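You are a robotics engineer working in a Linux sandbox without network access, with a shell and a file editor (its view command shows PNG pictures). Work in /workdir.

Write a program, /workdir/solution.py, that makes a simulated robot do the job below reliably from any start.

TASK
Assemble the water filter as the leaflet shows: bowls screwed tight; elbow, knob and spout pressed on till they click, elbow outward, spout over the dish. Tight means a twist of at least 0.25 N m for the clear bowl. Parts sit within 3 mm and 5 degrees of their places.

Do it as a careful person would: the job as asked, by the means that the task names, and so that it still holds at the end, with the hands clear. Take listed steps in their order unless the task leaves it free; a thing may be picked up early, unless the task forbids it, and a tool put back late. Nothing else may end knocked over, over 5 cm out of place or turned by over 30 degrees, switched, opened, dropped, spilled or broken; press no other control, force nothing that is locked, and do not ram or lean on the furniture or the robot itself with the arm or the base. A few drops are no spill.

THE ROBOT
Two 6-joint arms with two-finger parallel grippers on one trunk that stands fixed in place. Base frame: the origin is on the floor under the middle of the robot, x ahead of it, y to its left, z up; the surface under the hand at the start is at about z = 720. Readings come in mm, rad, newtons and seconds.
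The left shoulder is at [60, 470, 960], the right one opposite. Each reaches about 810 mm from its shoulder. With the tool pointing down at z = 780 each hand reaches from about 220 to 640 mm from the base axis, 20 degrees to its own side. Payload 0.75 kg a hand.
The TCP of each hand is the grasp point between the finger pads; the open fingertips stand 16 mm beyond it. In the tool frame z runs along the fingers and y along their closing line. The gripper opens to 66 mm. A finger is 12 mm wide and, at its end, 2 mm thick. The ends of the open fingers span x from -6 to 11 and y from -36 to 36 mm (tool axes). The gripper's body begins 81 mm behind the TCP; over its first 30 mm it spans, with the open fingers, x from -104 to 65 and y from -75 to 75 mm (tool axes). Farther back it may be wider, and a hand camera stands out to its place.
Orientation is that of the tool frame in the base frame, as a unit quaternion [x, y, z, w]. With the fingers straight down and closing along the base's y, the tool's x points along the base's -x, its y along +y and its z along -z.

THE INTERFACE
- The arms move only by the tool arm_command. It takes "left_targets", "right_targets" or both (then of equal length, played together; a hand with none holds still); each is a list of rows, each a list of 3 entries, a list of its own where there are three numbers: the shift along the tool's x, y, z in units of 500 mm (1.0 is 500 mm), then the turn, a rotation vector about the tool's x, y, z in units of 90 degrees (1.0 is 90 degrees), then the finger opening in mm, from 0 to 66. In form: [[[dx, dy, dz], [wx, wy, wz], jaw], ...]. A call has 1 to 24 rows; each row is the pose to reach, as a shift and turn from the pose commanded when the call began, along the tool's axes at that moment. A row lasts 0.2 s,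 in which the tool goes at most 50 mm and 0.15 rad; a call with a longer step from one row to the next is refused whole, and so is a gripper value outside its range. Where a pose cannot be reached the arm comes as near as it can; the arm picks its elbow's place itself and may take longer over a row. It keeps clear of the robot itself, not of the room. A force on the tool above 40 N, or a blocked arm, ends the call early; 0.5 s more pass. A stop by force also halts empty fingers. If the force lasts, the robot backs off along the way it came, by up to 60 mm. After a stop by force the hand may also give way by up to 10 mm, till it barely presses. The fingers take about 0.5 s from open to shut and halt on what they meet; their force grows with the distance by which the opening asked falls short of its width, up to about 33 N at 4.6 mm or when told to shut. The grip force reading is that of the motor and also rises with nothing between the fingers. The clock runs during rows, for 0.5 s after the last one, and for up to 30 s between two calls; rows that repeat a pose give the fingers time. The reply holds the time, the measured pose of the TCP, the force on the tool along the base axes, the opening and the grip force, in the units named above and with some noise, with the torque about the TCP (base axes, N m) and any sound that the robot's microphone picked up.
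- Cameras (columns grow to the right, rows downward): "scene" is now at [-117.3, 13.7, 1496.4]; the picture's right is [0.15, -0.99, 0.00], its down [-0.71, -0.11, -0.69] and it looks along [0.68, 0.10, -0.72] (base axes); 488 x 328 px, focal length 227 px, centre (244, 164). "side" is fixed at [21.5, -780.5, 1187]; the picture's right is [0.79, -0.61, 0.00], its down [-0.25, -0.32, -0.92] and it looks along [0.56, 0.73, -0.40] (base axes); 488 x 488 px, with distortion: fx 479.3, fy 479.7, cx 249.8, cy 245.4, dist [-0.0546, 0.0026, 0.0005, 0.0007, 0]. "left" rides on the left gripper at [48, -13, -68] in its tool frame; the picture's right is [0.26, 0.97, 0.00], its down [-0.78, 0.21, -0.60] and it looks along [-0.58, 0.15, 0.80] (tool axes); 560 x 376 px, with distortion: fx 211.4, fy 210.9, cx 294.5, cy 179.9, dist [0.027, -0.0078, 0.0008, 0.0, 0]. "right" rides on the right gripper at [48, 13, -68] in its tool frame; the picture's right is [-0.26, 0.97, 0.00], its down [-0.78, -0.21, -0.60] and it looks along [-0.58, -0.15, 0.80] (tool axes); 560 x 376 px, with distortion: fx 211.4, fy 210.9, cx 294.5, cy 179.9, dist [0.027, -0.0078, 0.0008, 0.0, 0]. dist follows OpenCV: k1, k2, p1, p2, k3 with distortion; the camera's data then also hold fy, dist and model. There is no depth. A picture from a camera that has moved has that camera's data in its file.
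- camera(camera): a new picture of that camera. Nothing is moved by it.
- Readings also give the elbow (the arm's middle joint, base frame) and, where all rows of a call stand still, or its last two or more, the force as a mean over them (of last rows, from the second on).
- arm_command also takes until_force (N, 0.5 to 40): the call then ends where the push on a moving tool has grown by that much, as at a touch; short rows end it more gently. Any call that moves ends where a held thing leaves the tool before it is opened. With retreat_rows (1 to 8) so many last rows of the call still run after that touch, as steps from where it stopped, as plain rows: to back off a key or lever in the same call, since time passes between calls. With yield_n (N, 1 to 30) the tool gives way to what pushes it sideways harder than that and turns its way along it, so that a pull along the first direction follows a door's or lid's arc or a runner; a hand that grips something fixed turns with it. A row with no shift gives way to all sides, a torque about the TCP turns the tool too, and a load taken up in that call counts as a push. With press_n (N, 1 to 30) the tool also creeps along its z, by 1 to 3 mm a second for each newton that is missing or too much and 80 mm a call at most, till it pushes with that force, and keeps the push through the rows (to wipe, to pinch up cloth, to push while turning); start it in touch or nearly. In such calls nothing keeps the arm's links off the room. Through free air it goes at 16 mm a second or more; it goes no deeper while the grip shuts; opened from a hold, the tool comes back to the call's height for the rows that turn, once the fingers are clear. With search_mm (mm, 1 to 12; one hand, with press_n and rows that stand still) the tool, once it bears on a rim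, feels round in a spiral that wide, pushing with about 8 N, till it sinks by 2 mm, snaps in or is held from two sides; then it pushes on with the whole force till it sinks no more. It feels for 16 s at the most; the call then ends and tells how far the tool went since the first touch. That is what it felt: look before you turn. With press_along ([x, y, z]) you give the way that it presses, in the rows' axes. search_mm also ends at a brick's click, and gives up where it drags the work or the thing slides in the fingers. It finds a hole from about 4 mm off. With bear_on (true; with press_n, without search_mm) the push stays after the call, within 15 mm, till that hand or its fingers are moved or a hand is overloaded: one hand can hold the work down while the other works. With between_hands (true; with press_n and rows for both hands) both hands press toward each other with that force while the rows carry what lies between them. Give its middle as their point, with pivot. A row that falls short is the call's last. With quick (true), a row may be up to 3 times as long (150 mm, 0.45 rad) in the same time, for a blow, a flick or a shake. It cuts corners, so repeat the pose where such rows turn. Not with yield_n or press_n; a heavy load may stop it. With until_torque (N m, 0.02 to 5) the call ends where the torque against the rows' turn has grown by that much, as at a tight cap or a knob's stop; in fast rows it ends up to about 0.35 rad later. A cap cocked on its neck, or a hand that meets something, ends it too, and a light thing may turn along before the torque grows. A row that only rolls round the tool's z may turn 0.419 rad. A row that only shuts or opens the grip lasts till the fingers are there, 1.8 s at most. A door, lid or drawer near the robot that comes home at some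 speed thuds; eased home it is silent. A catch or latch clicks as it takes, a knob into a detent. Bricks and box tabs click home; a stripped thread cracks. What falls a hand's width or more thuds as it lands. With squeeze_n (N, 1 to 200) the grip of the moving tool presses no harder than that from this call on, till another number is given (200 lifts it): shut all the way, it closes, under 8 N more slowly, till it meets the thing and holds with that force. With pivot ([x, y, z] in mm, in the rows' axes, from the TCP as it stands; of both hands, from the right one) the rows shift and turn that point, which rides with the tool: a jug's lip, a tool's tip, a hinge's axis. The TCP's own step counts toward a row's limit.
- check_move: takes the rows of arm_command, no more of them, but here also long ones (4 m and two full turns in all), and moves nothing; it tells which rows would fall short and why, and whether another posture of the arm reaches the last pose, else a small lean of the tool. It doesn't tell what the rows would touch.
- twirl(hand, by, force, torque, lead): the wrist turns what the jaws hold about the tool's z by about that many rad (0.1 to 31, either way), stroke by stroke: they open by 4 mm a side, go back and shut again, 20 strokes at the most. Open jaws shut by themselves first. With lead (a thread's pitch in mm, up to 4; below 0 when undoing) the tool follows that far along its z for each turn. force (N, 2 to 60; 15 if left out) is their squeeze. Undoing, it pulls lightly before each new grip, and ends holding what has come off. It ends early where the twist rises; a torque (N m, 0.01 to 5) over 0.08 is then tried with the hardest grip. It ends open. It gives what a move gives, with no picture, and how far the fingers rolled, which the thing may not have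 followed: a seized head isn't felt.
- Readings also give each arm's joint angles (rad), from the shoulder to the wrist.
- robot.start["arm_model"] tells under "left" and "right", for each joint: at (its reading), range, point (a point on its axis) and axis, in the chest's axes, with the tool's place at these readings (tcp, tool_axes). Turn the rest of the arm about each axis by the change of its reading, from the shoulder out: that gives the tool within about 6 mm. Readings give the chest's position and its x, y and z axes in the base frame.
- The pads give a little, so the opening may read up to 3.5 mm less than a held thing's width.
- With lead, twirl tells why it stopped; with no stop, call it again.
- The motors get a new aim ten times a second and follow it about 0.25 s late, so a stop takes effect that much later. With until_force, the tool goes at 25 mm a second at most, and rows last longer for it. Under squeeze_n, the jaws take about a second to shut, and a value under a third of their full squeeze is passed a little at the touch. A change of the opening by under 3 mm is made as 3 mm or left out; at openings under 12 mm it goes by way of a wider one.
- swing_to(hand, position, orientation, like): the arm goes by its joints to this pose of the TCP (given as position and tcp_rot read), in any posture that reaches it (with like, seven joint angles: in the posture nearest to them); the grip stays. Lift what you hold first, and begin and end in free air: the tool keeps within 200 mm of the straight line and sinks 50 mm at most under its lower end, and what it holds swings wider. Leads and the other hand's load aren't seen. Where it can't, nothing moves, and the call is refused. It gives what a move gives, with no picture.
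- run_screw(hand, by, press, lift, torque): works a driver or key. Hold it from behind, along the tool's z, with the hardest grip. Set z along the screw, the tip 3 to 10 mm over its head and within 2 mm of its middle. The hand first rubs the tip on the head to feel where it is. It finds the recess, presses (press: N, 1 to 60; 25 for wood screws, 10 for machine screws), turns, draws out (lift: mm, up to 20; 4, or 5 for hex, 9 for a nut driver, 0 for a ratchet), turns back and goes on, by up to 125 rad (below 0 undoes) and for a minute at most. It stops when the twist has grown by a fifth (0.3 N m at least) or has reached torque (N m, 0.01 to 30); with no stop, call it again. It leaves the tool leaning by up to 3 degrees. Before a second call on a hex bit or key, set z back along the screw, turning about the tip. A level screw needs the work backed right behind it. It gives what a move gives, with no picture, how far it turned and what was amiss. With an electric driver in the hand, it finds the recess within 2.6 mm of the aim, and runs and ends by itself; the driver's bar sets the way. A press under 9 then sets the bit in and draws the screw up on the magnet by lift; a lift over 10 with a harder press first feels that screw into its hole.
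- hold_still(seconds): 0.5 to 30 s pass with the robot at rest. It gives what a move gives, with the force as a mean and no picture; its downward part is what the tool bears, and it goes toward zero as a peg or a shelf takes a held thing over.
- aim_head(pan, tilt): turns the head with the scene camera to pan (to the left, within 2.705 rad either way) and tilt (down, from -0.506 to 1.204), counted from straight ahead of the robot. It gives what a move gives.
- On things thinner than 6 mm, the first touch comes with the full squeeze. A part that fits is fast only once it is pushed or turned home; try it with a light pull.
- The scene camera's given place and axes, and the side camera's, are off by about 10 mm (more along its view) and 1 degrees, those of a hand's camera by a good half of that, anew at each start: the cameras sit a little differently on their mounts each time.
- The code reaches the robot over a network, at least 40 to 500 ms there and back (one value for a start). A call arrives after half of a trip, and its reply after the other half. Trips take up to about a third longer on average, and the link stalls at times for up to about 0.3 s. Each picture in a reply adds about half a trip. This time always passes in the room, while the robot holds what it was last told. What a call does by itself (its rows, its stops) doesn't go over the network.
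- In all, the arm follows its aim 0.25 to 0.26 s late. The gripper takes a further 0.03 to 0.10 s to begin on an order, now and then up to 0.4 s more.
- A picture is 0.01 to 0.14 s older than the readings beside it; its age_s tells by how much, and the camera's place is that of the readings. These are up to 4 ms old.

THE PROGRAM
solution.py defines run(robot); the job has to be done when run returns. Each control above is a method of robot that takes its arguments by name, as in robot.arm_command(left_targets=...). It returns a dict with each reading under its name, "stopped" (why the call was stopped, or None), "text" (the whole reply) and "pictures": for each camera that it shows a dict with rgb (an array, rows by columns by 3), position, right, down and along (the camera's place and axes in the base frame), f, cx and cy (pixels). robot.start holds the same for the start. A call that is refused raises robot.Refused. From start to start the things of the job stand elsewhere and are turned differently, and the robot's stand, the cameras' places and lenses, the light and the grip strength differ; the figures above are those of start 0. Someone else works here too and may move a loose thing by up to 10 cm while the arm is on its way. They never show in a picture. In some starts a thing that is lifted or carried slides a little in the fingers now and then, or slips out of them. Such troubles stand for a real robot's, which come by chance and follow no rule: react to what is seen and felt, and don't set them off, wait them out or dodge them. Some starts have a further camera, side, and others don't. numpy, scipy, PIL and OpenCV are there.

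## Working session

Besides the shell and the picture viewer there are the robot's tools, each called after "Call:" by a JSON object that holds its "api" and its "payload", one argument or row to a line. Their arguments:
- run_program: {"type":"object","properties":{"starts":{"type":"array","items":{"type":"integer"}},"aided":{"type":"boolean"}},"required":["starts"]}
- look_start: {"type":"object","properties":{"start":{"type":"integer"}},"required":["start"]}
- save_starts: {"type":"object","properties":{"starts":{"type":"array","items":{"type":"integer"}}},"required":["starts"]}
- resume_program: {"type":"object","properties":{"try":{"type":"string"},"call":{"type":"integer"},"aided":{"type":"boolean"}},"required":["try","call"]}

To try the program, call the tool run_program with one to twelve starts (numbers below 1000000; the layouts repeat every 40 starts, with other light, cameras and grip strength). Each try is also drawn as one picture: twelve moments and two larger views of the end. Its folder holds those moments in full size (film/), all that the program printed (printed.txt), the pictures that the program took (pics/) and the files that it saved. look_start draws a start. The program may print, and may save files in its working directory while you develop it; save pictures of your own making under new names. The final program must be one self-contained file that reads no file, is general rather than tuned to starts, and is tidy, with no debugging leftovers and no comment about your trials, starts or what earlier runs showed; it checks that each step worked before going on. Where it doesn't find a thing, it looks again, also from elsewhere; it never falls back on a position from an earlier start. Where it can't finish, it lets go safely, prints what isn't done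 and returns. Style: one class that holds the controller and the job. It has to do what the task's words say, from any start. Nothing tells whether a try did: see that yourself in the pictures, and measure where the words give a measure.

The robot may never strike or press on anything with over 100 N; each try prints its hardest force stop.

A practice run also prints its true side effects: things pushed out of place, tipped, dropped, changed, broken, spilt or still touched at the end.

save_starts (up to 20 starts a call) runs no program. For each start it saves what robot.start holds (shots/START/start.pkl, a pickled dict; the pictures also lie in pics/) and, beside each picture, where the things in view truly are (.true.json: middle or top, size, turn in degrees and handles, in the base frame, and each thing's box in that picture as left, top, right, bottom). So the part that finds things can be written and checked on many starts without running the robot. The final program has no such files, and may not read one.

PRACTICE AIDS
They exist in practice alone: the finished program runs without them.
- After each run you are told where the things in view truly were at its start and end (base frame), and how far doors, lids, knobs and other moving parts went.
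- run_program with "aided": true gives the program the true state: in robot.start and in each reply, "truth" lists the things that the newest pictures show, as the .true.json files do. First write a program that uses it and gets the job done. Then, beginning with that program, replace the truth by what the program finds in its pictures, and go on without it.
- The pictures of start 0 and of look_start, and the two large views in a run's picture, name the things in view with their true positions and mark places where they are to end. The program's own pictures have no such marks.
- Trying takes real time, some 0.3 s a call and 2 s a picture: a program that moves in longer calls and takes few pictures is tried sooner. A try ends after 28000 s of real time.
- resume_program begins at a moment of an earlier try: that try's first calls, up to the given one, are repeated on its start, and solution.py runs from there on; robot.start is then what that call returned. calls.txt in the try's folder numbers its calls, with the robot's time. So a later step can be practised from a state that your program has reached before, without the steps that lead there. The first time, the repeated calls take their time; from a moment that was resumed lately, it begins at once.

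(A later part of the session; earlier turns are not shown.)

View /workdir/tmp/s.png

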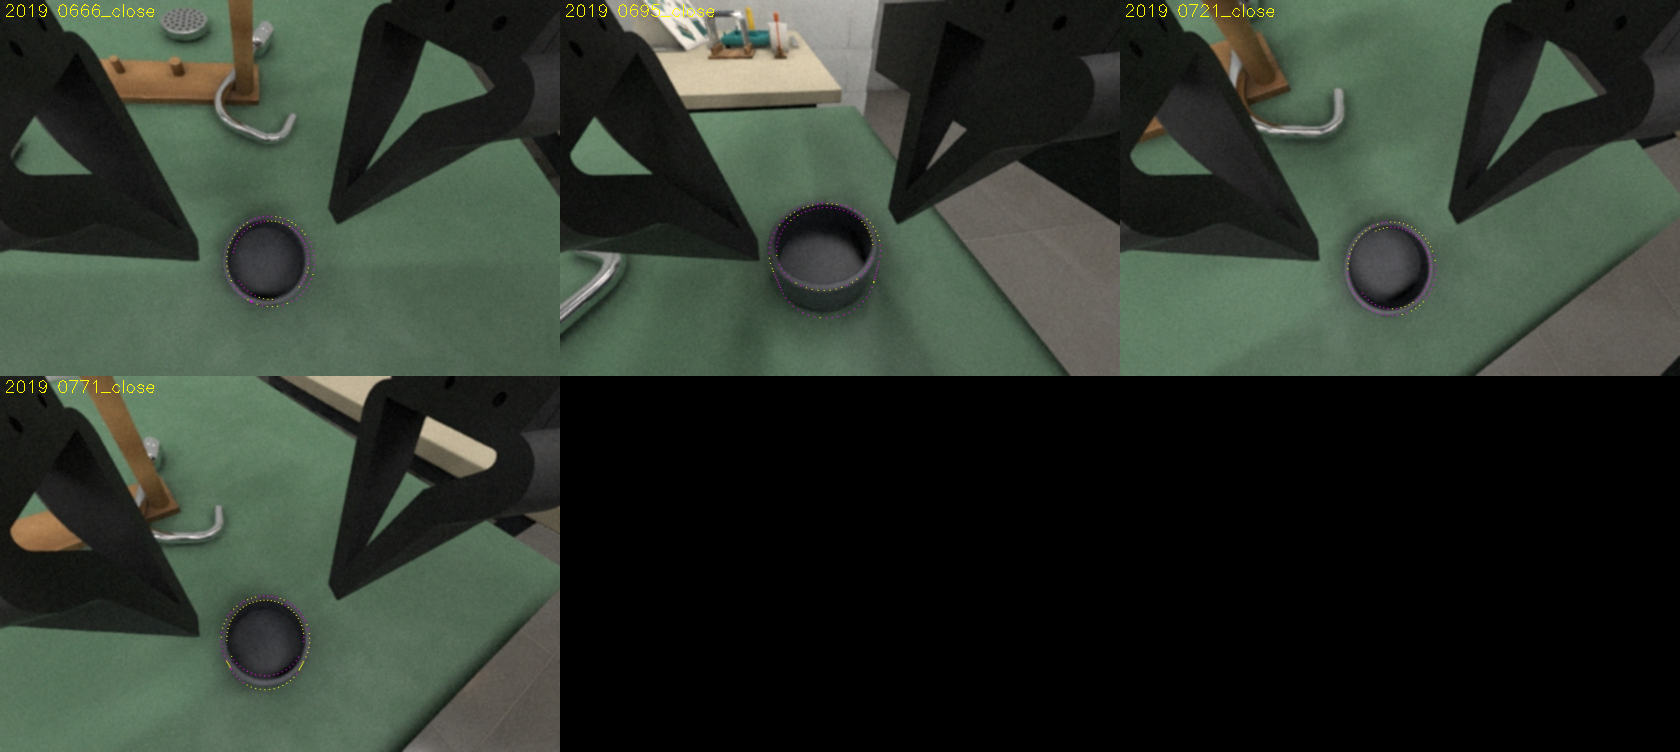

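```bash
cd /workdir && cat dev/src/c_models.py
```

```text
# ---------------------------------------------------------------- the things

NECKS = (133.7, 46.5, -40.7)
DECK, NECK_TOP, TRAY, PEG_TOP = 27.5, 42.7, 9.7, 41.4
INLET, TAP, OUTLET, SEAT = (0.2, 198.8), (-27.9, -113.9), (24.25, -114), (0, -185)
CANDLES, PRESS_FITS = ('sediment', 'carbon', 'ceramic'), ('elbow', 'knob', 'spout')
STEPS = [(name, shift([0, y, height])) for names, height in ((3 * ['ring'], DECK), (CANDLES, DECK), (3 * ['bowl'], DECK + 4))
         for name, y in zip(names, NECKS)]
STEPS += [('elbow', shift([*INLET, DECK]) @ spin(2, np.pi / 2)), ('knob', shift([*TAP, DECK])), ('dish', shift([*SEAT, TRAY])),
          ('grid', shift([*SEAT, TRAY + 19])),
          ('spout', shift([*OUTLET, DECK]) @ spin(2, np.arctan2(*np.subtract(SEAT, OUTLET)[::-1])))]
SQUAT = ('knob', 'dish', 'grid')  # These stand upright unless they have fallen.
MOVABLE = {name for name, _ in STEPS} - {'ring'}  # What can be set down on the table and taken anew.
PITCH = 3.0  # Of the bowls' thread.
TIGHT, TIGHT_ENOUGH = 0.48, 0.4  # The twist to be read at the wrist, whose own friction adds about 0.1 N m.
HOOK = np.radians(12)  # How far a ring is tilted to hook it over its neck.
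UPRIGHT = np.eye(4)
AROUND = np.radians(np.arange(0, 360, 15))
COCKED = [spin(2, turn) @ shift([foot, 0, 2]) @ spin(1, tilt) @ shift([-27, 0, -2])  # How a ring may lean on its neck.
          for foot, tilt in ((26.5, 0.3), (31.5, 0.44), (38, 0.44), (45, 0.42)) for turn in AROUND]
LEANS = np.array([UPRIGHT] + [shift((9 + 25 * tilt) * Z) @ spin(2, turn) @ spin(1, tilt) @ spin(2, -turn) @ shift(-9 * Z)
                              for tilt in (0.08, 0.16, 0.24) for turn in AROUND])  # How the spout may lean on its peg.
STAND_OFF, LIFT = 55.0, 40.0
REGRASP = 2.5  # The cost of setting a thing down on its way.
PAD, TIP = np.array([2.5, 0, 9]), np.array([2.7, 0, 16])
# Places, headings and tilts of the left hand from which its camera covers its half of the table.
LOOKOUTS = ((400, 120, 965, -0.5, 0), (490, 130, 1020, -0.4, 0.2), (540, 310, 1020, 0, 0.25),
            (550, 470, 965, -0.1, 0.1), (420, 500, 965, -0.1, 0), (400, 330, 965, 0.1, 0),
            (230, 170, 965, -0.4, 0), (250, 330, 965, -0.1, -0.1), (250, 470, 965, 0.1, 0))


def bulk(rounds=(), boxes=()):
    """The room that a thing takes: cylinders (foot, axis, length, radius, bore) and boxes (corners)."""
    rounds = [(np.array(foot, float), unit(axis), *sizes) for foot, axis, *sizes in rounds]
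    balls, turn = [], np.linspace(0, 2 * np.pi, 10, endpoint=False)
    for foot, axis, length, radius, _ in rounds:
        if length > 2 * radius or radius < 6:
            heights = np.linspace(min(radius, length / 2), max(length - radius, length / 2), int(length / max(radius, 8)) + 1)
            balls += [np.r_[foot + height * axis, radius] for height in heights]
        if radius >= 6:
            rim = carry(frame(foot, axis, axis[[1, 2, 0]]), radius * np.c_[np.cos(turn), np.sin(turn), 0 * turn])
            balls += list(np.c_[np.r_[rim, rim + length * axis], np.zeros(20)])
    balls += [np.r_[corner, 0] for low, high in boxes for corner in zip(*mesh(*zip(low, high)))]
    return NS(rounds=rounds, boxes=np.reshape(boxes, (-1, 2, 3)), balls=np.array(balls))


def distance(room, points):
    """How far points, given in a thing's frame, are outside of it."""
    beyond = []
    for foot, axis, length, radius, bore in room.rounds:
        height = (points - foot) @ axis
        out = norm(points - foot - height[..., None] * axis)
        off_wall = np.maximum(out - radius, bore - out) if bore else out - radius
        beyond.append(np.stack([off_wall, np.maximum(-height, height - length)], -1))
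    beyond += [np.maximum(low - points, points - high) for low, high in room.boxes]
    return np.min([norm(np.maximum(b, 0)) + np.minimum(b.max(-1), 0) for b in beyond], 0)


def bottom(room, pose):
    """The height of a thing's lowest point."""
    return (carry(pose, room.balls[:, :3])[:, 2] - room.balls[:, 3]).min()


def hand_balls(side, width):
    """Balls that cover the hand at this opening, as x, y, z and radius in the tool's frame."""
    balls = [(x, y * (width / 2 + out), 16 - depth, 0.03 * depth)
             for depth in (0, 6, 13, 22, 33, 46, 62) for y in (1, -1) for x in (8 + 0.25 * depth, -3 - 0.36 * depth)
             for out in (0.1 * depth, 2.3 + min(0.435 * depth, 25))]
    balls += [(20, y * (width / 2 + out), -52, 10) for y in (1, -1) for out in (13, 19)]
    balls += [(x, y, -84, 23) for x in (-14, 8) for y in (-58, -29, 0, 29, 58)]
    balls += [(44, -10 * side, -75, 25), (-96, 0, -111, 28), (-58, 0, -116, 26)]
    balls += [(0, 0, -125, 34), (0, 0, -165, 34), (0, 0, -205, 42)]
    return np.array(balls)


def opening_for(width):
    return min(width + 11.5, 66.0)


def grips(point, width, tilts, headings=(0,), pad=8.0, penalty=0.0):
    """Ways to hold a thing, with a point of it between the pads, pad mm beyond the TCP."""
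    heading, tilt = np.radians(mesh(headings, tilts))
    return [(T, width, penalty) for T in pointing(np.array(point, float), heading, tilt) @ shift([-2.5, 0, -pad])]


def circle(radius, height, count=8):
    turn = np.linspace(0, 2 * np.pi, count, endpoint=False)
    return np.c_[radius * np.cos(turn), radius * np.sin(turn), np.full(count, height)]


def block(xs, ys, zs):
    return np.c_[tuple(mesh(xs, ys, zs))]


def kind(form, room, probes, holds, rests, rise, mouth, symmetric=True, drop=0.0, clarity=0.4, **more):
    """A kind of part. Its origin is where it meets its seat, and z points up from there.

    At the height rise it is clear of the seat, at mouth it begins to enter, and at drop it is let go.
    clarity is the share of its edges that has to show where it is said to be.
    """
    poses, widths, penalties = map(np.array, zip(*holds))
    return NS(form=form, room=room, probes=probes, holds=poses, widths=widths, penalties=penalties, rests=rests, rise=rise,
              mouth=mouth, symmetric=symmetric, drop=drop, clarity=clarity, middle=room.balls[:, :3].mean(0), **more)


def lying(height, droop=0.0, roll=0.0):
    return shift(height * Z) @ spin(1, np.radians(90 + droop)) @ spin(2, np.radians(roll))


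def end_for_end(length):
    return shift(length * Z) @ spin(0, np.pi)


def either_way(*angles):
    return [sign * value for sign in (1, -1) for value in angles]


def ring_kind():
    form = shape(tubes=[(circle(27, 2, 48)[np.arange(-1, 48)], 2.0, 'red')])
    probes = ('red', 2, circle(27, 2, 24)), ('red', -1, circle(18, 2)), ('red', -1, circle(36, 2))
    holds = grips((0, 27, 2), 4, range(-60, 61, 10), (0, 180), pad=12)
    holds += grips((0, 27, 2), 4, range(-60, 61, 15), (0, 180), pad=8.5, penalty=2)
    rests = [UPRIGHT, shift(12 * Z), shift(DECK * Z), shift((DECK + 12) * Z) @ spin(1, 0.4)]
    return kind(form, bulk([((0, 0, 0), Z, 4, 29, 25)]), probes, holds, rests, 31, 15, drop=19, clarity=0.55)


def candle_kind(colour):
    form = shape([((0, 0, 0), Z, 4.5, 20.4, 0, 0.7, 'grey', 'f'), ((0, 0, 4.5), Z, 85.5, 19.8, 0, 0, colour, 's'),
                  ((0, 0, 90), Z, 4.5, 20.4, 6.4, 0.7, 'grey grey black', 'tTf')])
    holds = grips((0, 0, 78), 40, range(-90, 91, 10)) + grips((0, 0, 58), 40, range(-90, 91, 15), penalty=0.3)
    probes = ((colour, 0.7, np.r_[circle(12, 12, 4), circle(12, 36, 4), circle(12, 60, 4)]), ('grey', 0.4, circle(14, 93, 6)),
              ('table', 0.2, circle(32, 0)), (colour, -0.4, circle(34, 12)), ('grey', -0.3, circle(32, 93, 6)))
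    return kind(form, bulk([((0, 0, 0), Z, 95, 20.5, 0)]), probes, holds, [UPRIGHT, lying(20.5)], 38, 22, flip=end_for_end(94.5))


def bowl_kind():
    form = shape([((0, 0, 0), Z, 16, 29, 24.6, 0.7, 'blue', 'sftFT'), ((0, 0, 16), Z, 83, 26, 25.99, 5, 'glass', 'st')])
    holds = grips((0, 0, 80), 52, range(-100, 101, 10)) + grips((0, 0, 55), 52, range(-105, 106, 15), penalty=0.3)
    holds += grips((0, 0, 32), 52, range(45, 136, 15), pad=10, penalty=1) + grips((0, 0, 8), 58, range(60, 136, 15), penalty=1)
    holds += grips((0, 0, 82), 52, range(-100, 101, 20), pad=12, penalty=1.5)
    probes = (('blue', 1, circle(27, 8, 12)), ('glass', 0.4, np.r_[circle(14, 54, 4), circle(14, 84, 4)]),
              ('blue', -0.5, np.r_[circle(40, 8), circle(14, 54, 4)]))
    room = bulk([((0, 0, 0), Z, 16, 29, 0), ((0, 0, 16), Z, 83, 26, 0)])
    return kind(form, room, probes, holds, [UPRIGHT, lying(29.5, 2)], 104, 11, drop=8, clarity=0.27)


def elbow_kind():
    form = shape([((0, 0, 0), Z, 31, 9.6, 5, 0.7, 'blue', 'sf'), ((0, 0, 24), Z, 10, 9.6, 0, 3, 'blue', 't'),
                  ((0, 0, 24.8), X, 21.2, 6.1, 0, 0, 'blue', 's'), ((21.2, 0, 24.8), X, 5.1, 7.3, 0, 0.7, 'blue', 'sft')],
                 step=1.5)
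    holds = grips((0, 0, 23), 19, range(-70, 71, 10), (0, 180))
    for pad in (11, 13):
        holds += grips((8.3, 0, 24.8), 36, range(-120, 121, 15), (83, 90, 97, -83, -90, -97), pad, pad / 3 - 2.5)
        for turn in np.radians((85, 95, -85, -95)):
            end_to_end = grips((0, 0, 0), 34, range(-45, 46, 15), (0, 180), pad, pad / 3 - 2)
            holds += [(shift(17 * Z) @ spin(0, turn) @ T, *rest) for T, *rest in end_to_end]
    probes = (('blue', 0.6, block((-5, 5), 0, (4, 16, 29))), ('blue', 0.4, block((15, 22), 0, 25)),
              ('blue', -0.9, np.r_[block((-19, 22), 0, 4), block((-19, 36), 0, 25), block((0, 20), 0, 43), [(0, 0, -10)]]))
    return kind(form, bulk([((0, 0, 0), Z, 34, 9.6, 0), ((0, 0, 24.8), X, 26.3, 7.3, 0)]), probes, holds,
                [UPRIGHT, lying(9.6, 2, 85), lying(9.6, 2, -85)], 28, 14, symmetric=False)


def squat_kind(form, probes, holds, radius, ends, mark, rise, mouth, lean=0):
    """A short round part. If it has fallen upside down, it is stood on its edge and taken anew, or let tip over from a lean.

    Its two ends lie at these heights. mark tells which of them is not plain, and within what radius.
    """
    holds += grips((0, 0, 7), 2 * radius, either_way(*range(115, 150, 5)), pad=12, penalty=1)
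    return kind(form, bulk([((0, 0, 0), Z, ends[1], radius, 0)]), probes, holds, [UPRIGHT, lying(radius, -lean)], rise, mouth,
                flip=end_for_end(sum(ends)), ends=ends, mark=mark)


def knob_kind():
    form = shape([((0, 0, 0), Z, 15, 14, 0, 0.2, 'green', 'sf'), ((0, 0, 15), Z, 6, 13.8, 13.79, 4, 'green', 't')], step=2)
    probes = ('green', 1, circle(8, 18)), ('green', -0.7, circle(24, 18))
    return squat_kind(form, probes, grips((0, 0, 15), 28, range(-70, 71, 10), pad=10), 14, (0, 21), (0, 7), 28, 14)


def dish_kind():
    form = shape([((0, 0, 0), Z, 23.6, 28, 24.3, 0.7, 'slate slate black', 'sftT')])
    probes = ('slate', 1, np.r_[circle(22, 24, 12), circle(22, 6), circle(8, 6, 4)]), ('slate', -0.8, circle(37, 24, 12))
    return squat_kind(form, probes, grips((0, 0, 16), 56, range(-60, 61, 10), pad=10), 28, (0, 24), (1, 26), 22, 6)


def grid_kind():
    form = shape([((0, 0, 5), Z, 9, 28, 0, 0.3, 'table chrome', 'ft'), ((0, 0, 5), Z, 9, 29, 0, 0, 'table', '')])
    probes = ('grey', 1, np.r_[circle(23, 13, 12), circle(10, 13, 6)]), ('grey', -0.8, circle(35, 13, 12))
    return squat_kind(form, probes, grips((0, 0, 10), 56, range(-60, 61, 10), pad=12), 28, (5, 14), (1, 13), 22, 5, lean=11)


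def spout_kind(on_peg=False):
    """The thin stem swings in the fingers, so the spout is set on its peg by its socket, and then turned by its top."""
    x, z = np.array([(0, 37), (0, 130), (9, 142.5), (20, 149.5), (55, 150.5), (71, 144), (75, 131), (75.5, 111)]).T
    tube, radius = np.c_[x, 0 * x, z], 3.85
    lengths = np.r_[0, np.cumsum(norm(np.diff(tube, axis=0)))]
    spine = np.stack([np.interp(np.arange(20, lengths[-1], 5), lengths, values) for values in tube.T], 1)
    form = shape([((0, 0, 0), Z, 29, 9.5, 0, 0.7, 'chrome', 'sf'), ((0, 0, 28), Z, 9, 9.5, 0, 8, 'chrome', 't')],
                 tubes=[(tube, radius, 'chrome')])
    room = bulk([((0, 0, 0), Z, 31, 10, 0)] + [(a, b - a, norm(b - a), 4.3, 0) for a, b in zip(tube, tube[1:])])
    if on_peg:
        holds = grips((0, 0, 128), 8, range(-50, 51, 10), (0, 180), 9)
        holds += grips((0, 0, 114), 8, either_way(35, 50, 65), either_way(30, 60, 90, 120, 150), 11, 3)
        holds += grips((0, 0, 46), 8, either_way(35, 50, 65), either_way(30, 60, 90, 120, 150), 11, 8)
    else:
        holds = grips((0, 0, 18), 20, either_way(48, 54, 60, 70, 85, 100, 115), either_way(60, 75, 90, 105, 120), 10.5)
        for piece, pad, penalty in ((shift(48 * Z), 11.5, 1), (shift(80 * Z), 12.5, 1.5), (shift(115 * Z), 13, 2),
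                                    (shift([37, 0, 150]) @ spin(1, np.pi / 2), 13.5, 2.5), (shift([75, 0, 122]), 13.5, 3)):
            across = grips((0, 0, 0), 8, either_way(55, 72, 90, 108, 125), either_way(78, 90, 102), pad, penalty)
            holds += [(piece @ T, *rest) for T, *rest in across]
    core = np.r_[block(0, 0, (8, 22, 45, 60, 75, 90, 105, 120)), tube[2:], [(37, 0, 152)]]
    beside = np.r_[block((-12, 12), 0, (45, 75, 105)), block(37, 0, (140, 164)), block((63, 88), 0, 120)]
    probes = ('chrome', 1, core), ('chrome', -0.8, beside)
    rests = [lying(height, droop, roll) for height, droop in ((11, 2.5), (11, -2), (17, 5), (10.5, -9)) for roll in (90, -90)]
    return kind(form, room, probes, holds, rests, 28, 14, symmetric=False, clarity=0.36, spine=spine, radius=radius)


def base_kind():
    necks = [((0, y, DECK), Z, NECK_TOP - DECK, 24.5, 21.05) for y in NECKS]
    spigots = [((0, y, DECK), Z, 22.1, 5.9, 0) for y in NECKS]
    pegs = [((*place, DECK), Z, PEG_TOP - DECK, radius, 0) for place, radius in ((INLET, 4.8), (TAP, 3.9), (OUTLET, 6.4))]
    seat = ((*SEAT, TRAY), Z, 6.3, 32, 28.8)
    body, tray = ((-49.9, -141.5, 0), (49.9, 223.5, DECK)), ((-37.8, -223.5, 0), (37.8, -138.5, TRAY))
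    form = shape([(*r, 0, 'white white shade', 'T') for r in necks + [seat]] + [(*r, 0, 'shade white', 't') for r in spigots]
                 + [(*r, 0.7, colour, 'st') for r, colour in zip(pegs, ('blue', 'brass', 'shade'))],
                 [(*body, 4.75, 'white'), (*tray, 1, 'white')])
    probes = (('white', 1.0, block((-36, 36), np.linspace(-130, 210, 12), DECK)),
              ('white', 0.2, block((-20, 20), (-170, -205), TRAY)),
              ('table', 0.4, block((-90, 68), np.linspace(-130, 210, 8), DECK)),
              ('table', 0.3, block((-30, 0, 30), (-250, 244), DECK)))
    return NS(form=form, room=bulk(necks + spigots + pegs + [seat], [body, tray]), probes=probes, middle=np.zeros(3))


def fixture(form, room, probes, rest=UPRIGHT):
    return NS(form=form, room=room, probes=probes, rests=[rest], symmetric=False, middle=room.balls[:, :3].mean(0))


def rack_kind():
    plate = (-30.5, -124, 0), (30.5, 124, 4)
    probes = (('wood', 0.7, block((-24, 24), np.linspace(-117, 117, 9), 4)), ('wood', 0.7, block((-24, 0, 24), (-117, 117), 4)),
              ('wood', -0.8, np.r_[block((-39, 39), (-100, 0, 100), 4), block((-15, 15), (-133, 133), 4)]))
    rails = [((x - 4, -120, 0), (x + 4, 120, 12)) for x in (-13.5, 13.5)]
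    return fixture(shape(boxes=[(*plate, 0.5, 'wood')]), bulk(boxes=[plate] + rails), probes)


def stand_kind():
    plate, post = ((-29, -90, 0), (29, 90, 7)), ((-14, -78, 0), Z, 114)
    probes = (('wood', 0.6, block((-22, 22), np.linspace(-82, 82, 6), 4)), ('wood', 0.4, block(-14, -78, (36, 60, 84, 102))),
              ('wood', -0.8, np.r_[block((-38, 38), (-60, 0, 60), 4), block((-15, 15), (-99, 99), 4)]))
    room = bulk([(*post, 10, 0), ((8, -5, 0), Z, 21, 6.5, 0), ((8, 54, 0), Z, 21, 4.5, 0)], [plate])
    return fixture(shape([(*post, 9, 0, 1, 'wood', 'st')], [(*plate, 0.5, 'wood')]), room, probes)


def leaflet_kind():
    lines = [(-205 * Y, 205 * Y, -Z, 80, 'grey')] + [(210 * out + 5 * Z, 210 * out + 120 * Z, out, 30, 'grey') for out in (Y, -Y)]
    across = np.linspace(-200, 200, 11)
    probes = (('grey', 1, block(0, across, (13, 40, 101))), ('table', 0.5, block(-9, across, -4)),
              ('table', 0.5, block(0, (-221, 221), (13, 40))))
    return fixture(shape(lines=lines), bulk(boxes=[((-4, -214, 0), (100, 214, 301))]), probes, spin(1, np.radians(27)))


KINDS = dict(leaflet=leaflet_kind(), stand=stand_kind(), rack=rack_kind(),
             ring=ring_kind(), sediment=candle_kind('grey'), carbon=candle_kind('black'), ceramic=candle_kind('orange'),
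             bowl=bowl_kind(), elbow=elbow_kind(), knob=knob_kind(), dish=dish_kind(), grid=grid_kind(), spout=spout_kind())
ON_PEG = dict(KINDS, spout=spout_kind(on_peg=True))
BASE = base_kind()
ON_STAND = shift([8, -5, 7]) @ spin(2, np.arctan2(-73, -22))
# Where things may stand, seen from the filter's base, as long as the table has not been looked over.
UNSEEN = bulk(boxes=[((-500, -900, 0), (500, 900, 170)), ((150, -300, 0), (500, 300, 275))])
HAND = bulk([(-400 * Z, Z, 380, 120, 0)])
BODY = bulk(boxes=[((-400, -700, 750), (158, 700, 835))])
# The robot keeps these balls round its hand off its body.
BODY_GUARD = np.array([(x, side * y, z, radius) for side in (1, -1)
                       for x, y, z, radius in ((0, 25, -9, 53), (-48, 36, -40, 41), (-2, 29, -87, 76), (-107, 31, -101, 35))])
```

```bash
cd /workdir && cat dev/src/b_vis.py
```

```text
# ---------------------------------------------------------------- seeing

# Log brightness, red over green, blue over green, and the spreads of brightness and hue.
COLOURS = dict(white=(0.6, 0, 0, 0.4, 0.15), shade=(-0.1, 0, 0, 0.4, 0.15), grey=(0.25, 0, 0.02, 0.6, 0.14),
               black=(-1.3, -0.05, 0, 0.5, 0.18), slate=(-0.8, -0.04, 0.04, 0.45, 0.15), chrome=(0.1, 0, 0, 1.5, 0.14),
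               blue=(-0.3, -0.55, 0.5, 0.7, 0.28), red=(-0.25, 0.98, -0.1, 0.6, 0.33), orange=(-0.4, 0.5, -0.5, 0.6, 0.25),
               green=(-0.45, -0.8, -0.5, 0.6, 0.28), brass=(-0.2, 0.25, -0.9, 0.6, 0.35), wood=(-0.25, 0.35, -0.42, 0.6, 0.2),
               table=(-0.15, -0.235, -0.2, 0.5, 0.12), glass=(-0.45, -0.26, -0.11, 0.3, 0.08), finger=(-1.5, 0, 0, 0.6, 0.3))
NAMES = list(COLOURS)
TONES = np.array(list(COLOURS.values()), np.float32)
BLUR = 0.3  # Pixels by which an outline looks drawn in.


def tone(rgb):
    log = np.log(rgb + 0.08)
    return np.stack([np.log(rgb.mean(-1) + 0.02), log[..., 0] - log[..., 1], log[..., 2] - log[..., 1]], -1)


def likeness(tones, known):
    """How like a known colour the tones are, from 0 to 1."""
    d = tones - known[..., :3]
    d = (d[..., 0] / known[..., 3]) ** 2 + (d[..., 1] ** 2 + d[..., 2] ** 2) / known[..., 4] ** 2
    return 1 / (1 + 0.5 * d + 0.25 * d * d)


def shape(rounds=(), boxes=(), tubes=(), lines=(), step=3.0):
    """The edges and solids of a thing, as short pieces of rounded creases between two faces.

    rounds: foot, axis, length, radius, bore, bevel, colours of side, end and bore, and letters
    for what shows (side, foot, top; in capitals, the bore's rim). boxes: corners, bevel, colour.
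    tubes: points, radius, colour. lines: ends, outward direction, number of pieces, colour.
    """
    rows, solids = [], []

    def add(points, tangent, face_a, face_b, radius, colour_a, colour_b):
        rest = np.tile([radius, NAMES.index(colour_a), NAMES.index(colour_b)], (len(points), 1))
        rows.append(np.hstack([points] + [np.broadcast_to(v, points.shape) for v in (tangent, face_a, face_b)] + [rest]))

    def along(length):
        count = max(1, round(length / step))
        return (np.arange(count)[:, None] + 0.5) / count

    for foot, axis, length, radius, bore, bevel, colours, shows in rounds:
        side, end, inner = (colours.split() * 3)[:3]
        foot, axis = np.array(foot, float), unit(axis)
        turn = 2 * np.pi * along(max(2 * np.pi * radius, 12 * step))
        across = unit(cross(axis, X if abs(axis[0]) < 0.9 else Y))
        out = np.cos(turn) * across + np.sin(turn) * cross(axis, across)
        solids.append(np.r_[foot, axis, length, radius, bore])
        if 's' in shows:
            add(foot + axis * length * along(length), axis, 0, 0, radius, side, side)
        for letter, centre, up in (('f', foot, -axis), ('t', foot + axis * length, axis)):
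            if letter in shows:
                add(centre - up * bevel + out * (radius - bevel), cross(axis, out), up, out, bevel, end, side)
            if letter.upper() in shows:
                add(centre + out * bore, cross(axis, out), up, -out, 0, end, inner)
    for low, high, bevel, colour in boxes:
        low, size = np.add(low, bevel), np.subtract(high, low) - 2 * bevel
        for i, s, t in zip(*mesh(range(3), (0, 1), (0, 1))):
            e, f, g = np.roll(np.eye(3), -i, 0)
            if i == 2 or (t, s)[i]:
                add(low + size * (s * f + t * g + e * along(size[i] / 2)), e, f * (2 * s - 1), g * (2 * t - 1),
                    bevel, colour, colour)
    for points, radius, colour in tubes:
            add(a + (b - a) * along(norm(b - a)), unit(b - a), 0, 0, radius, colour, colour)
            solids.append(np.r_[a, unit(b - a), norm(b - a), radius, 0])
    for a, b, out, count, colour in lines:
        add(a + (b - a) * along(count * step), unit(b - a), out, out, 0, colour, colour)
    A = np.concatenate(rows)
    return NS(points=A[:, :3], tangent=A[:, 3:6], face_a=A[:, 6:9], face_b=A[:, 9:12], radius=A[:, 12:13],
              colour_a=A[:, 13].astype(int), colour_b=A[:, 14].astype(int), solids=np.reshape(solids, (-1, 9)),
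              boxes=[(np.add(low, 0.4 * bevel), np.subtract(high, 0.4 * bevel)) for low, high, bevel, _ in boxes])


def hidden(form, eye, points, grow=-0.3):
    """Which points the solids of a shape hide from the eye."""
    ray, far = unit(points - eye), norm(points - eye)[:, None] - 0.7
    foot, axis, (length, radius, bore) = form.solids[:, :3], form.solids[:, 3:6], form.solids[:, 6:].T
    start = eye - foot
    start_z, ray_z = dot(start, axis), ray @ axis.T + 1e-9
    slope = np.maximum(1 - ray_z ** 2, 1e-9)
    middle, miss = (ray_z * start_z - ray @ start.T) / slope, dot(start, start) - start_z ** 2
    wall, hole = (np.sqrt(np.maximum(middle ** 2 - (miss - r * r) / slope, 0))
                  for r in (radius + grow, np.maximum(bore - grow, 0) * (bore > 0)))
    ends = np.array([-grow - start_z, length + grow - start_z])[:, None] / ray_z
    enter = np.maximum(np.maximum(ends.min(0), middle - wall), 0)
    leave = np.minimum(np.minimum(ends.max(0), middle + wall), far)
    hollow = np.maximum(np.minimum(leave, middle + hole) - np.maximum(enter, middle - hole), 0)
    covered = (leave - enter - hollow > 0.05).any(1)
    for low, high in form.boxes:
        ends = np.array([low - grow - eye, high + grow - eye])[:, None] / (ray + 1e-9)
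        covered |= np.minimum(ends.max(0).min(1), far[:, 0]) > np.maximum(ends.min(0).max(1), 0)
    return covered


def contour(form, eye, keep=None):
    """The outlines and the borders between colours that a shape shows to the eye."""
    view = eye - form.points
    view -= form.tangent * dot(view, form.tangent)[:, None]
    sine, view = np.minimum(form.radius / (norm(view)[:, None] + 1e-9), 1), unit(view)
    aside, count = cross(form.tangent, view) * np.sqrt(1 - sine ** 2), len(view)
    normal = np.concatenate([sine * view + aside, sine * view - aside, unit(form.face_a + form.face_b)])
    source, facing_a, facing_b = np.arange(3 * count) % count, dot(view, form.face_a), dot(view, form.face_b)
    points = form.points[source] + normal * form.radius[source]
    out = np.concatenate([normal[:2 * count], form.face_b - form.face_a])
    colour = np.concatenate([np.where(facing_a > 0, form.colour_a, form.colour_b)] * 2 + [form.colour_a])
    if keep is None:
        shown = (dot(normal, form.face_a[source]) >= 0) & (dot(normal, form.face_b[source]) >= 0)
        shown[2 * count:] = (facing_a > 0.1) & (facing_b > 0.1) & (form.colour_a != form.colour_b)
        keep = np.flatnonzero(shown)
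        keep = keep[~hidden(form, eye, points[keep])]
    return NS(points=points[keep], tangent=form.tangent[source[keep]], out=out[keep], colour=colour[keep], keep=keep)


def table_colour(rgb):
    """The colour of the green table, which serves as white balance. Under any cast, its hue lies a set way from that of grey."""
    pixels = cv2.blur(np.ascontiguousarray(rgb), (3, 3)).reshape(-1, 3).astype(np.float32) + 1
    hues = np.log(pixels[:, ::2] / pixels[:, 1:2])
    counts = cv2.GaussianBlur(np.histogram2d(*hues.T, 100, [(-1, 1)] * 2)[0], (0, 0), 1.5)
    pairs = counts[:-12, :-10] * counts[12:, 10:]
    hue = (np.array(np.unravel_index(pairs.argmax(), pairs.shape)) + 0.5) / 50 - 1
    return np.median(pixels[norm(hues - hue) < 0.1], 0)


def camera_pose(picture):
    return frame(np.array(picture['position'], float), picture['along'], picture['right'])


def make_view(picture, table):
    """A picture in balanced colours, with its lens and its camera's pose as the robot gives it."""
    rgb = cv2.GaussianBlur(picture['rgb'].astype(np.float32), (0, 0), 0.6) * np.float32([0.77, 1, 0.8] / table)
    return NS(rgb=rgb, focal=np.array([picture['f'], picture.get('fy', picture['f'])]),
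              centre=np.array([picture['cx'], picture['cy']]) - 0.5, dist=picture.get('dist', np.zeros(5)),
              pose=camera_pose(picture), free=np.ones(rgb.shape[:2], np.uint8))


def project(view, points):
    """The pixels of points in the camera's frame."""
    depth = np.maximum(points[..., 2], 1.0)
    x, y = points[..., 0] / depth, points[..., 1] / depth
    r, (k1, k2, p1, p2, k3) = np.minimum(x * x + y * y, 4), view.dist
    gain = 1 + r * (k1 + r * (k2 + r * k3))
    return np.stack([x * gain + 2 * p1 * x * y + p2 * (r + 2 * x * x),
                     y * gain + 2 * p2 * x * y + p1 * (r + 2 * y * y)], -1) * view.focal + view.centre


def sample(image, pixels):
    pixels = pixels.astype(np.float32)
    values = cv2.remap(image, pixels.reshape(-1, *pixels.shape[-2:]), None, cv2.INTER_LINEAR)
    return values.reshape(pixels.shape[:-1] + image.shape[2:])


def find_edges(view, form, T, reach, others=()):
    """Seeks a shape's edges within reach pixels. T and the poses of others are in the camera's frame."""
    lines = contour(form, inv(T)[:3, 3])
    points, turn = carry(T, lines.points), T[:3, :3].T
    pixels = project(view, points)
    tangent, out = (project(view, points + 0.1 * v @ turn) - pixels for v in (lines.tangent, lines.out))
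    normal = unit(tangent[:, ::-1] * [1, -1])
    normal *= np.sign(dot(normal, out))[:, None]
    seen = (points[:, 2] > 15) & (pixels > 3).all(1) & (pixels < np.array(view.free.shape[::-1]) - 4).all(1)
    if seen.any():
        seen &= sample(view.free, pixels) > 0
    for other, pose in others:
        seen[seen] = ~hidden(other, inv(pose)[:3, 3], carry(inv(pose), points[seen]), 1.0)
    edges = NS(points=lines.points[seen], normal=normal[seen], at=pixels[seen], keep=lines.keep[seen],
               colour=lines.colour[seen], size=10 * norm(tangent[seen]), weight=np.zeros(seen.sum()))
    if not seen.any():
        return edges
    steps = np.arange(-reach - 2, reach + 3.0)
    probes = edges.at[:, None] + steps[:, None] * edges.normal[:, None]
    rgb, free = sample(view.rgb, probes), sample(view.free, probes) > 0
    like, slope = likeness(tone(rgb), TONES[edges.colour][:, None]), norm(rgb[:, 2:] - rgb[:, :-2])
    before, here, after = slope[:, :-2], slope[:, 1:-1], slope[:, 2:]
    leaves_colour = np.maximum(like[:, :-4], like[:, 1:-3]) - np.minimum(like[:, 4:], like[:, 3:-1])
    mirrors = edges.colour[:, None] == NAMES.index('chrome')
    score = np.clip(3 * leaves_colour, 0.3 * mirrors, 1) * np.minimum(here / 0.25, 1)
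    score *= (here >= before) & (here > after) & free[:, :-4] & free[:, 4:]
    best = np.arange(len(score)), np.argmax(score * np.exp(-0.5 * (steps[2:-2] / (0.7 * reach + 0.5)) ** 2), 1)
    fine = 0.5 * (before - after)[best] / np.minimum((before - 2 * here + after)[best], -1e-6)
    edges.weight = score[best] * (score[best] > 0.1)
    edges.at = edges.at + (steps[2:-2][best[1]] + (fine + BLUR) * (edges.weight > 0))[:, None] * edges.normal
    return edges


def misses(view, edges, T):
    """How many pixels each edge is missed by, and how a twist of the shape changes that."""
    points = carry(T, edges.points)
    pixels = project(view, points + 0.01 * np.r_[np.zeros((1, 3)), T[:3, :3].T][:, None])
    slope = 100 * dot(edges.normal, pixels[1:] - pixels[0]).T
    return dot(edges.normal, edges.at - pixels[0]), np.c_[slope, cross(edges.points, slope)]


def fit(views, form, guess, known, reaches=(12, 8, 5, 3, 2), others=(), start=None):
    """Moves a shape till its edges lie on those in the views. known is the information on the guess."""
    T, eyes = guess if start is None else start, [inv(view.pose) for view in views]
    for reach in reaches:
        found = [find_edges(view, form, eye @ T, reach, [(f, eye @ pose) for f, pose in others])
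                 for view, eye in zip(views, eyes)]
        trust = np.concatenate([edges.weight * np.minimum(edges.size / 1.5, 1) for edges in found])
        if (trust > 0).sum() < 6:
            return NS(pose=T, share=0.0, count=0, merit=-np.inf, info=0 * known, edges=found, hit=trust < 0)
        for scale in (0.6, 0.3, 0.25):
            miss, J = map(np.concatenate, zip(*(misses(v, e, eye @ T) for v, e, eye in zip(views, found, eyes))))
            weighted = J.T * trust / ((1 + (miss / (scale * reach)) ** 2) * (0.7 + 0.15 * reach)) ** 2
            T = T @ twist(np.linalg.solve(weighted @ J + known, weighted @ miss - known @ untwist(inv(guess) @ T)))
    hit = (trust > 0) & (np.abs(miss) < 1.2)
    return NS(pose=T, share=hit.mean(), count=int(hit.sum()), merit=3 * hit.sum() - 2 * len(hit), info=weighted @ J,
              edges=found, hit=hit)


def tube_support(view, spine, radius):
    """How well both sides of a tube show along these points of its middle, from 0 to 1."""
    points = carry(inv(view.pose), spine)
    pixels, half = project(view, points), radius * view.focal[0] / np.maximum(points[..., 2:], 15)
    normal = unit(np.gradient(pixels, axis=-2)[..., ::-1] * [1, -1])
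    a, b, c, d = (sample(view.rgb, pixels + out * normal) for out in (half + 1.2, half - 1.2, 1.2 - half, -1.2 - half))
    both, free = np.sqrt(np.minimum(norm(a - b) / 0.3, 1) * np.minimum(norm(c - d) / 0.3, 1)), sample(view.free, pixels) > 0
    return (both * free).sum(-1) / (free.sum(-1) + 5)


def fit_arc(views, kind, starts, doubts, others=()):
    """Fits the spout, whose mirroring tube offers many false edges, from the likeliest of a table of starts, one to a row."""
    def support(poses):
        return np.mean([tube_support(view, carry(poses, kind.spine), kind.radius) for view in views], 0)

    doubts, results = np.broadcast_to(doubts, starts.shape[:2]), []
    likely = support(starts) - doubts
    for row in np.argsort(-likely.max(1))[:15]:
        best = row, likely[row].argmax()
        result = fit(views, kind.form, starts[best], belief((1, 1, 4), (1.5, 1.5, 10)), (4, 3, 2), others)
        on_arc = np.concatenate([edges.points[:, 2] > 131 for edges in result.edges])
        found = np.concatenate([edges.weight for edges in result.edges]) * result.hit
        result.merit = found[on_arc].sum() / (on_arc.sum() + 10) + support(result.pose) - doubts[best]
        results.append(result)
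    return max(results, key=lambda result: result.merit)


def wrong_way_up(view, kind, pose):
    """Whether the end of a squat part that faces the camera is plain where it should be marked, or the reverse."""
    facing, (marked, radius) = unit(carry(inv(pose), view.pose[:3, 3]) - kind.middle)[2], kind.mark
    disc = [circle(share * radius, kind.ends[int(facing > 0)], 24) for share in np.linspace(0.2, 1, 5)]
    pixels = project(view, carry(inv(view.pose) @ pose, disc))
    steps = np.abs(np.diff(tone(sample(view.rgb, pixels))[..., 0], axis=0)).max(0)[sample(view.free, pixels).all(0)]
    return abs(facing) > 0.45 and len(steps) > 11 and (np.median(steps) > 0.16) != ((facing > 0) == marked)


def finger_lines(width, depth):
    """For each finger its outer edge and its pad's far edge, at these depths behind the tip."""
    depth = np.asarray(depth, float)[:, None]
    outer = [8.2, width / 2 + 2.08, 16] + depth * [0.203, 0.435, -1]
    pad = [-1.5, width / 2 - 0.07, 16] + depth * [-0.363, 0.101, -1]
    return [(side, outer * [1, side, 1], pad * [1, side, 1]) for side in (1, -1)]


def finger_shape(width):
    lines = []
    for side, outer, pad in finger_lines(width, (0, 2, 45, 55)):
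        lines += [(outer[1], outer[2], X, 30, 'finger'), (pad[1], pad[3], -side * Y, 30, 'finger'),
                  (pad[0] + 6.7 * X, pad[0] + 1.7 * X, Z, 10, 'finger')]
    return shape(lines=lines)


def mask_fingers(view, mount, width):
    for side, outer, pad in finger_lines(width, np.linspace(0, 56, 5)):
        knuckle = [(x, side * (width / 2 + y), z)
                   for x, z in ((22, -40), (30, -49), (26, -58), (20, -72), (-30, -85)) for y in (8, 25)]
        for points in (np.r_[outer, pad, outer[:1] - 2 * X], np.r_[knuckle, pad[-1:]]):
            hull = cv2.convexHull(project(view, carry(inv(mount), points)).round().astype(np.int32))
            cv2.fillConvexPoly(view.free, hull, 0)
            cv2.polylines(view.free, [hull], True, 0, 3)


# ---------------------------------------------------------------- the table as a chart

CELL, MARGIN = 4.0, 70


def chart(views, low=(100, -760), high=(940, 720)):
    """Cells on the table, and for each how far the views agree on a colour at some height over it."""
    cells = np.stack(np.meshgrid(*map(np.arange, low, high, (CELL, CELL)), indexing='ij'), -1).astype(np.float32)

    @lru_cache(3)
    def layer(height):
        seen = []
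        for view in views:
            local = carry(inv(view.pose), np.dstack([cells, np.full(cells.shape[:2], TABLE + height)])).astype(np.float32)
            pixels, far = project(view, local), norm(local)
            weight = sample(view.free, pixels) * (local[..., 2] > 0.45 * far) * (400 / np.maximum(far, 250)) ** 3
            seen.append((weight > 0.03, weight[weight > 0.03], tone(sample(view.rgb, pixels)[weight > 0.03])))
        return seen

    @lru_cache(None)
    def agreement(colour, height):
        total, count = np.zeros((2,) + cells.shape[:2], np.float32)
        for where, weight, tones in layer(height):
            total[where] += weight * likeness(tones, TONES[NAMES.index(colour)])
            count[where] += weight
        return np.pad(total / (count + 0.02), MARGIN)

    return NS(cells=cells, agreement=agreement)


def table_top(table):
    """The outline of the green table top on a chart."""
    green = table.agreement('table', 0)[MARGIN:-MARGIN, MARGIN:-MARGIN] > 0.45
    green = cv2.morphologyEx(green.astype(np.uint8), cv2.MORPH_OPEN, np.ones((9, 9), np.uint8))
    return cv2.boxPoints(cv2.minAreaRect(table.cells[green > 0]))


def outline_of(pose, low, high):
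    """The outline of a box as seen from above."""
    return carry(pose, block(*zip(low[:2], high[:2]), 0))[[0, 1, 3, 2], :2]


def inside(outline, places):
    """How far places lie within a rectangle."""
    inward = unit(np.roll(outline, -1, 0) - outline)
    return dot(places[..., None, :2] - outline, inward).min(-1)


def match(table, kind, rest, yaws, count, outline=None):
    """The poses, with their scores, at which a thing's probes (colour, weight, points) best find their colours.

    Each eighth of a turn gives its own best places, so that a thing's look-alike turns are all tried.
    """
    rows, columns = table.cells.shape[:2]
    rest, scores = shift(-carry(rest, kind.middle) * [1, 1, 0]) @ rest, np.zeros((len(yaws), rows, columns), np.float32)
    spots = [(2 * round(z / 2) if z < 12 else 6 * round(z / 6), x, y, colour, weight / len(points))
             for colour, weight, points in kind.probes for x, y, z in carry(rest, points)]
    for height, x, y, colour, weight in sorted(spots):
        seen = weight * table.agreement(colour, max(height, 0))
        for score, (i, j) in zip(scores, (carry(spin(2, yaws), [x, y, 0])[:, :2] / CELL + MARGIN).round().astype(int)):
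            score += seen[i:i + rows, j:j + columns]
    if outline is not None:
        scores *= inside(outline, table.cells) > 5
    found = []
    for sector in np.array_split(np.arange(len(yaws)), min(8, len(yaws))):
        score, yaw = scores[sector].max(0), yaws[sector][scores[sector].argmax(0)]
        peaks = np.argwhere((score == cv2.dilate(score, np.ones((11, 11), np.uint8))) & (score > 0.15))
        for i, j in peaks[np.argsort(-score[tuple(peaks.T)])[:count]]:
            found.append((score[i, j], shift([*table.cells[i, j], TABLE]) @ spin(2, yaw[i, j]) @ rest))
    return found


def best_of(found, count):
    return sorted(found, key=lambda entry: -entry[0])[:count]


def visibility(view, points):
    """The share of the points that lie in the free part of a view."""
    local = carry(inv(view.pose), points)
    return np.mean(sample(view.free, project(view, local)) * (local[:, 2] > 0.45 * norm(local)))
```

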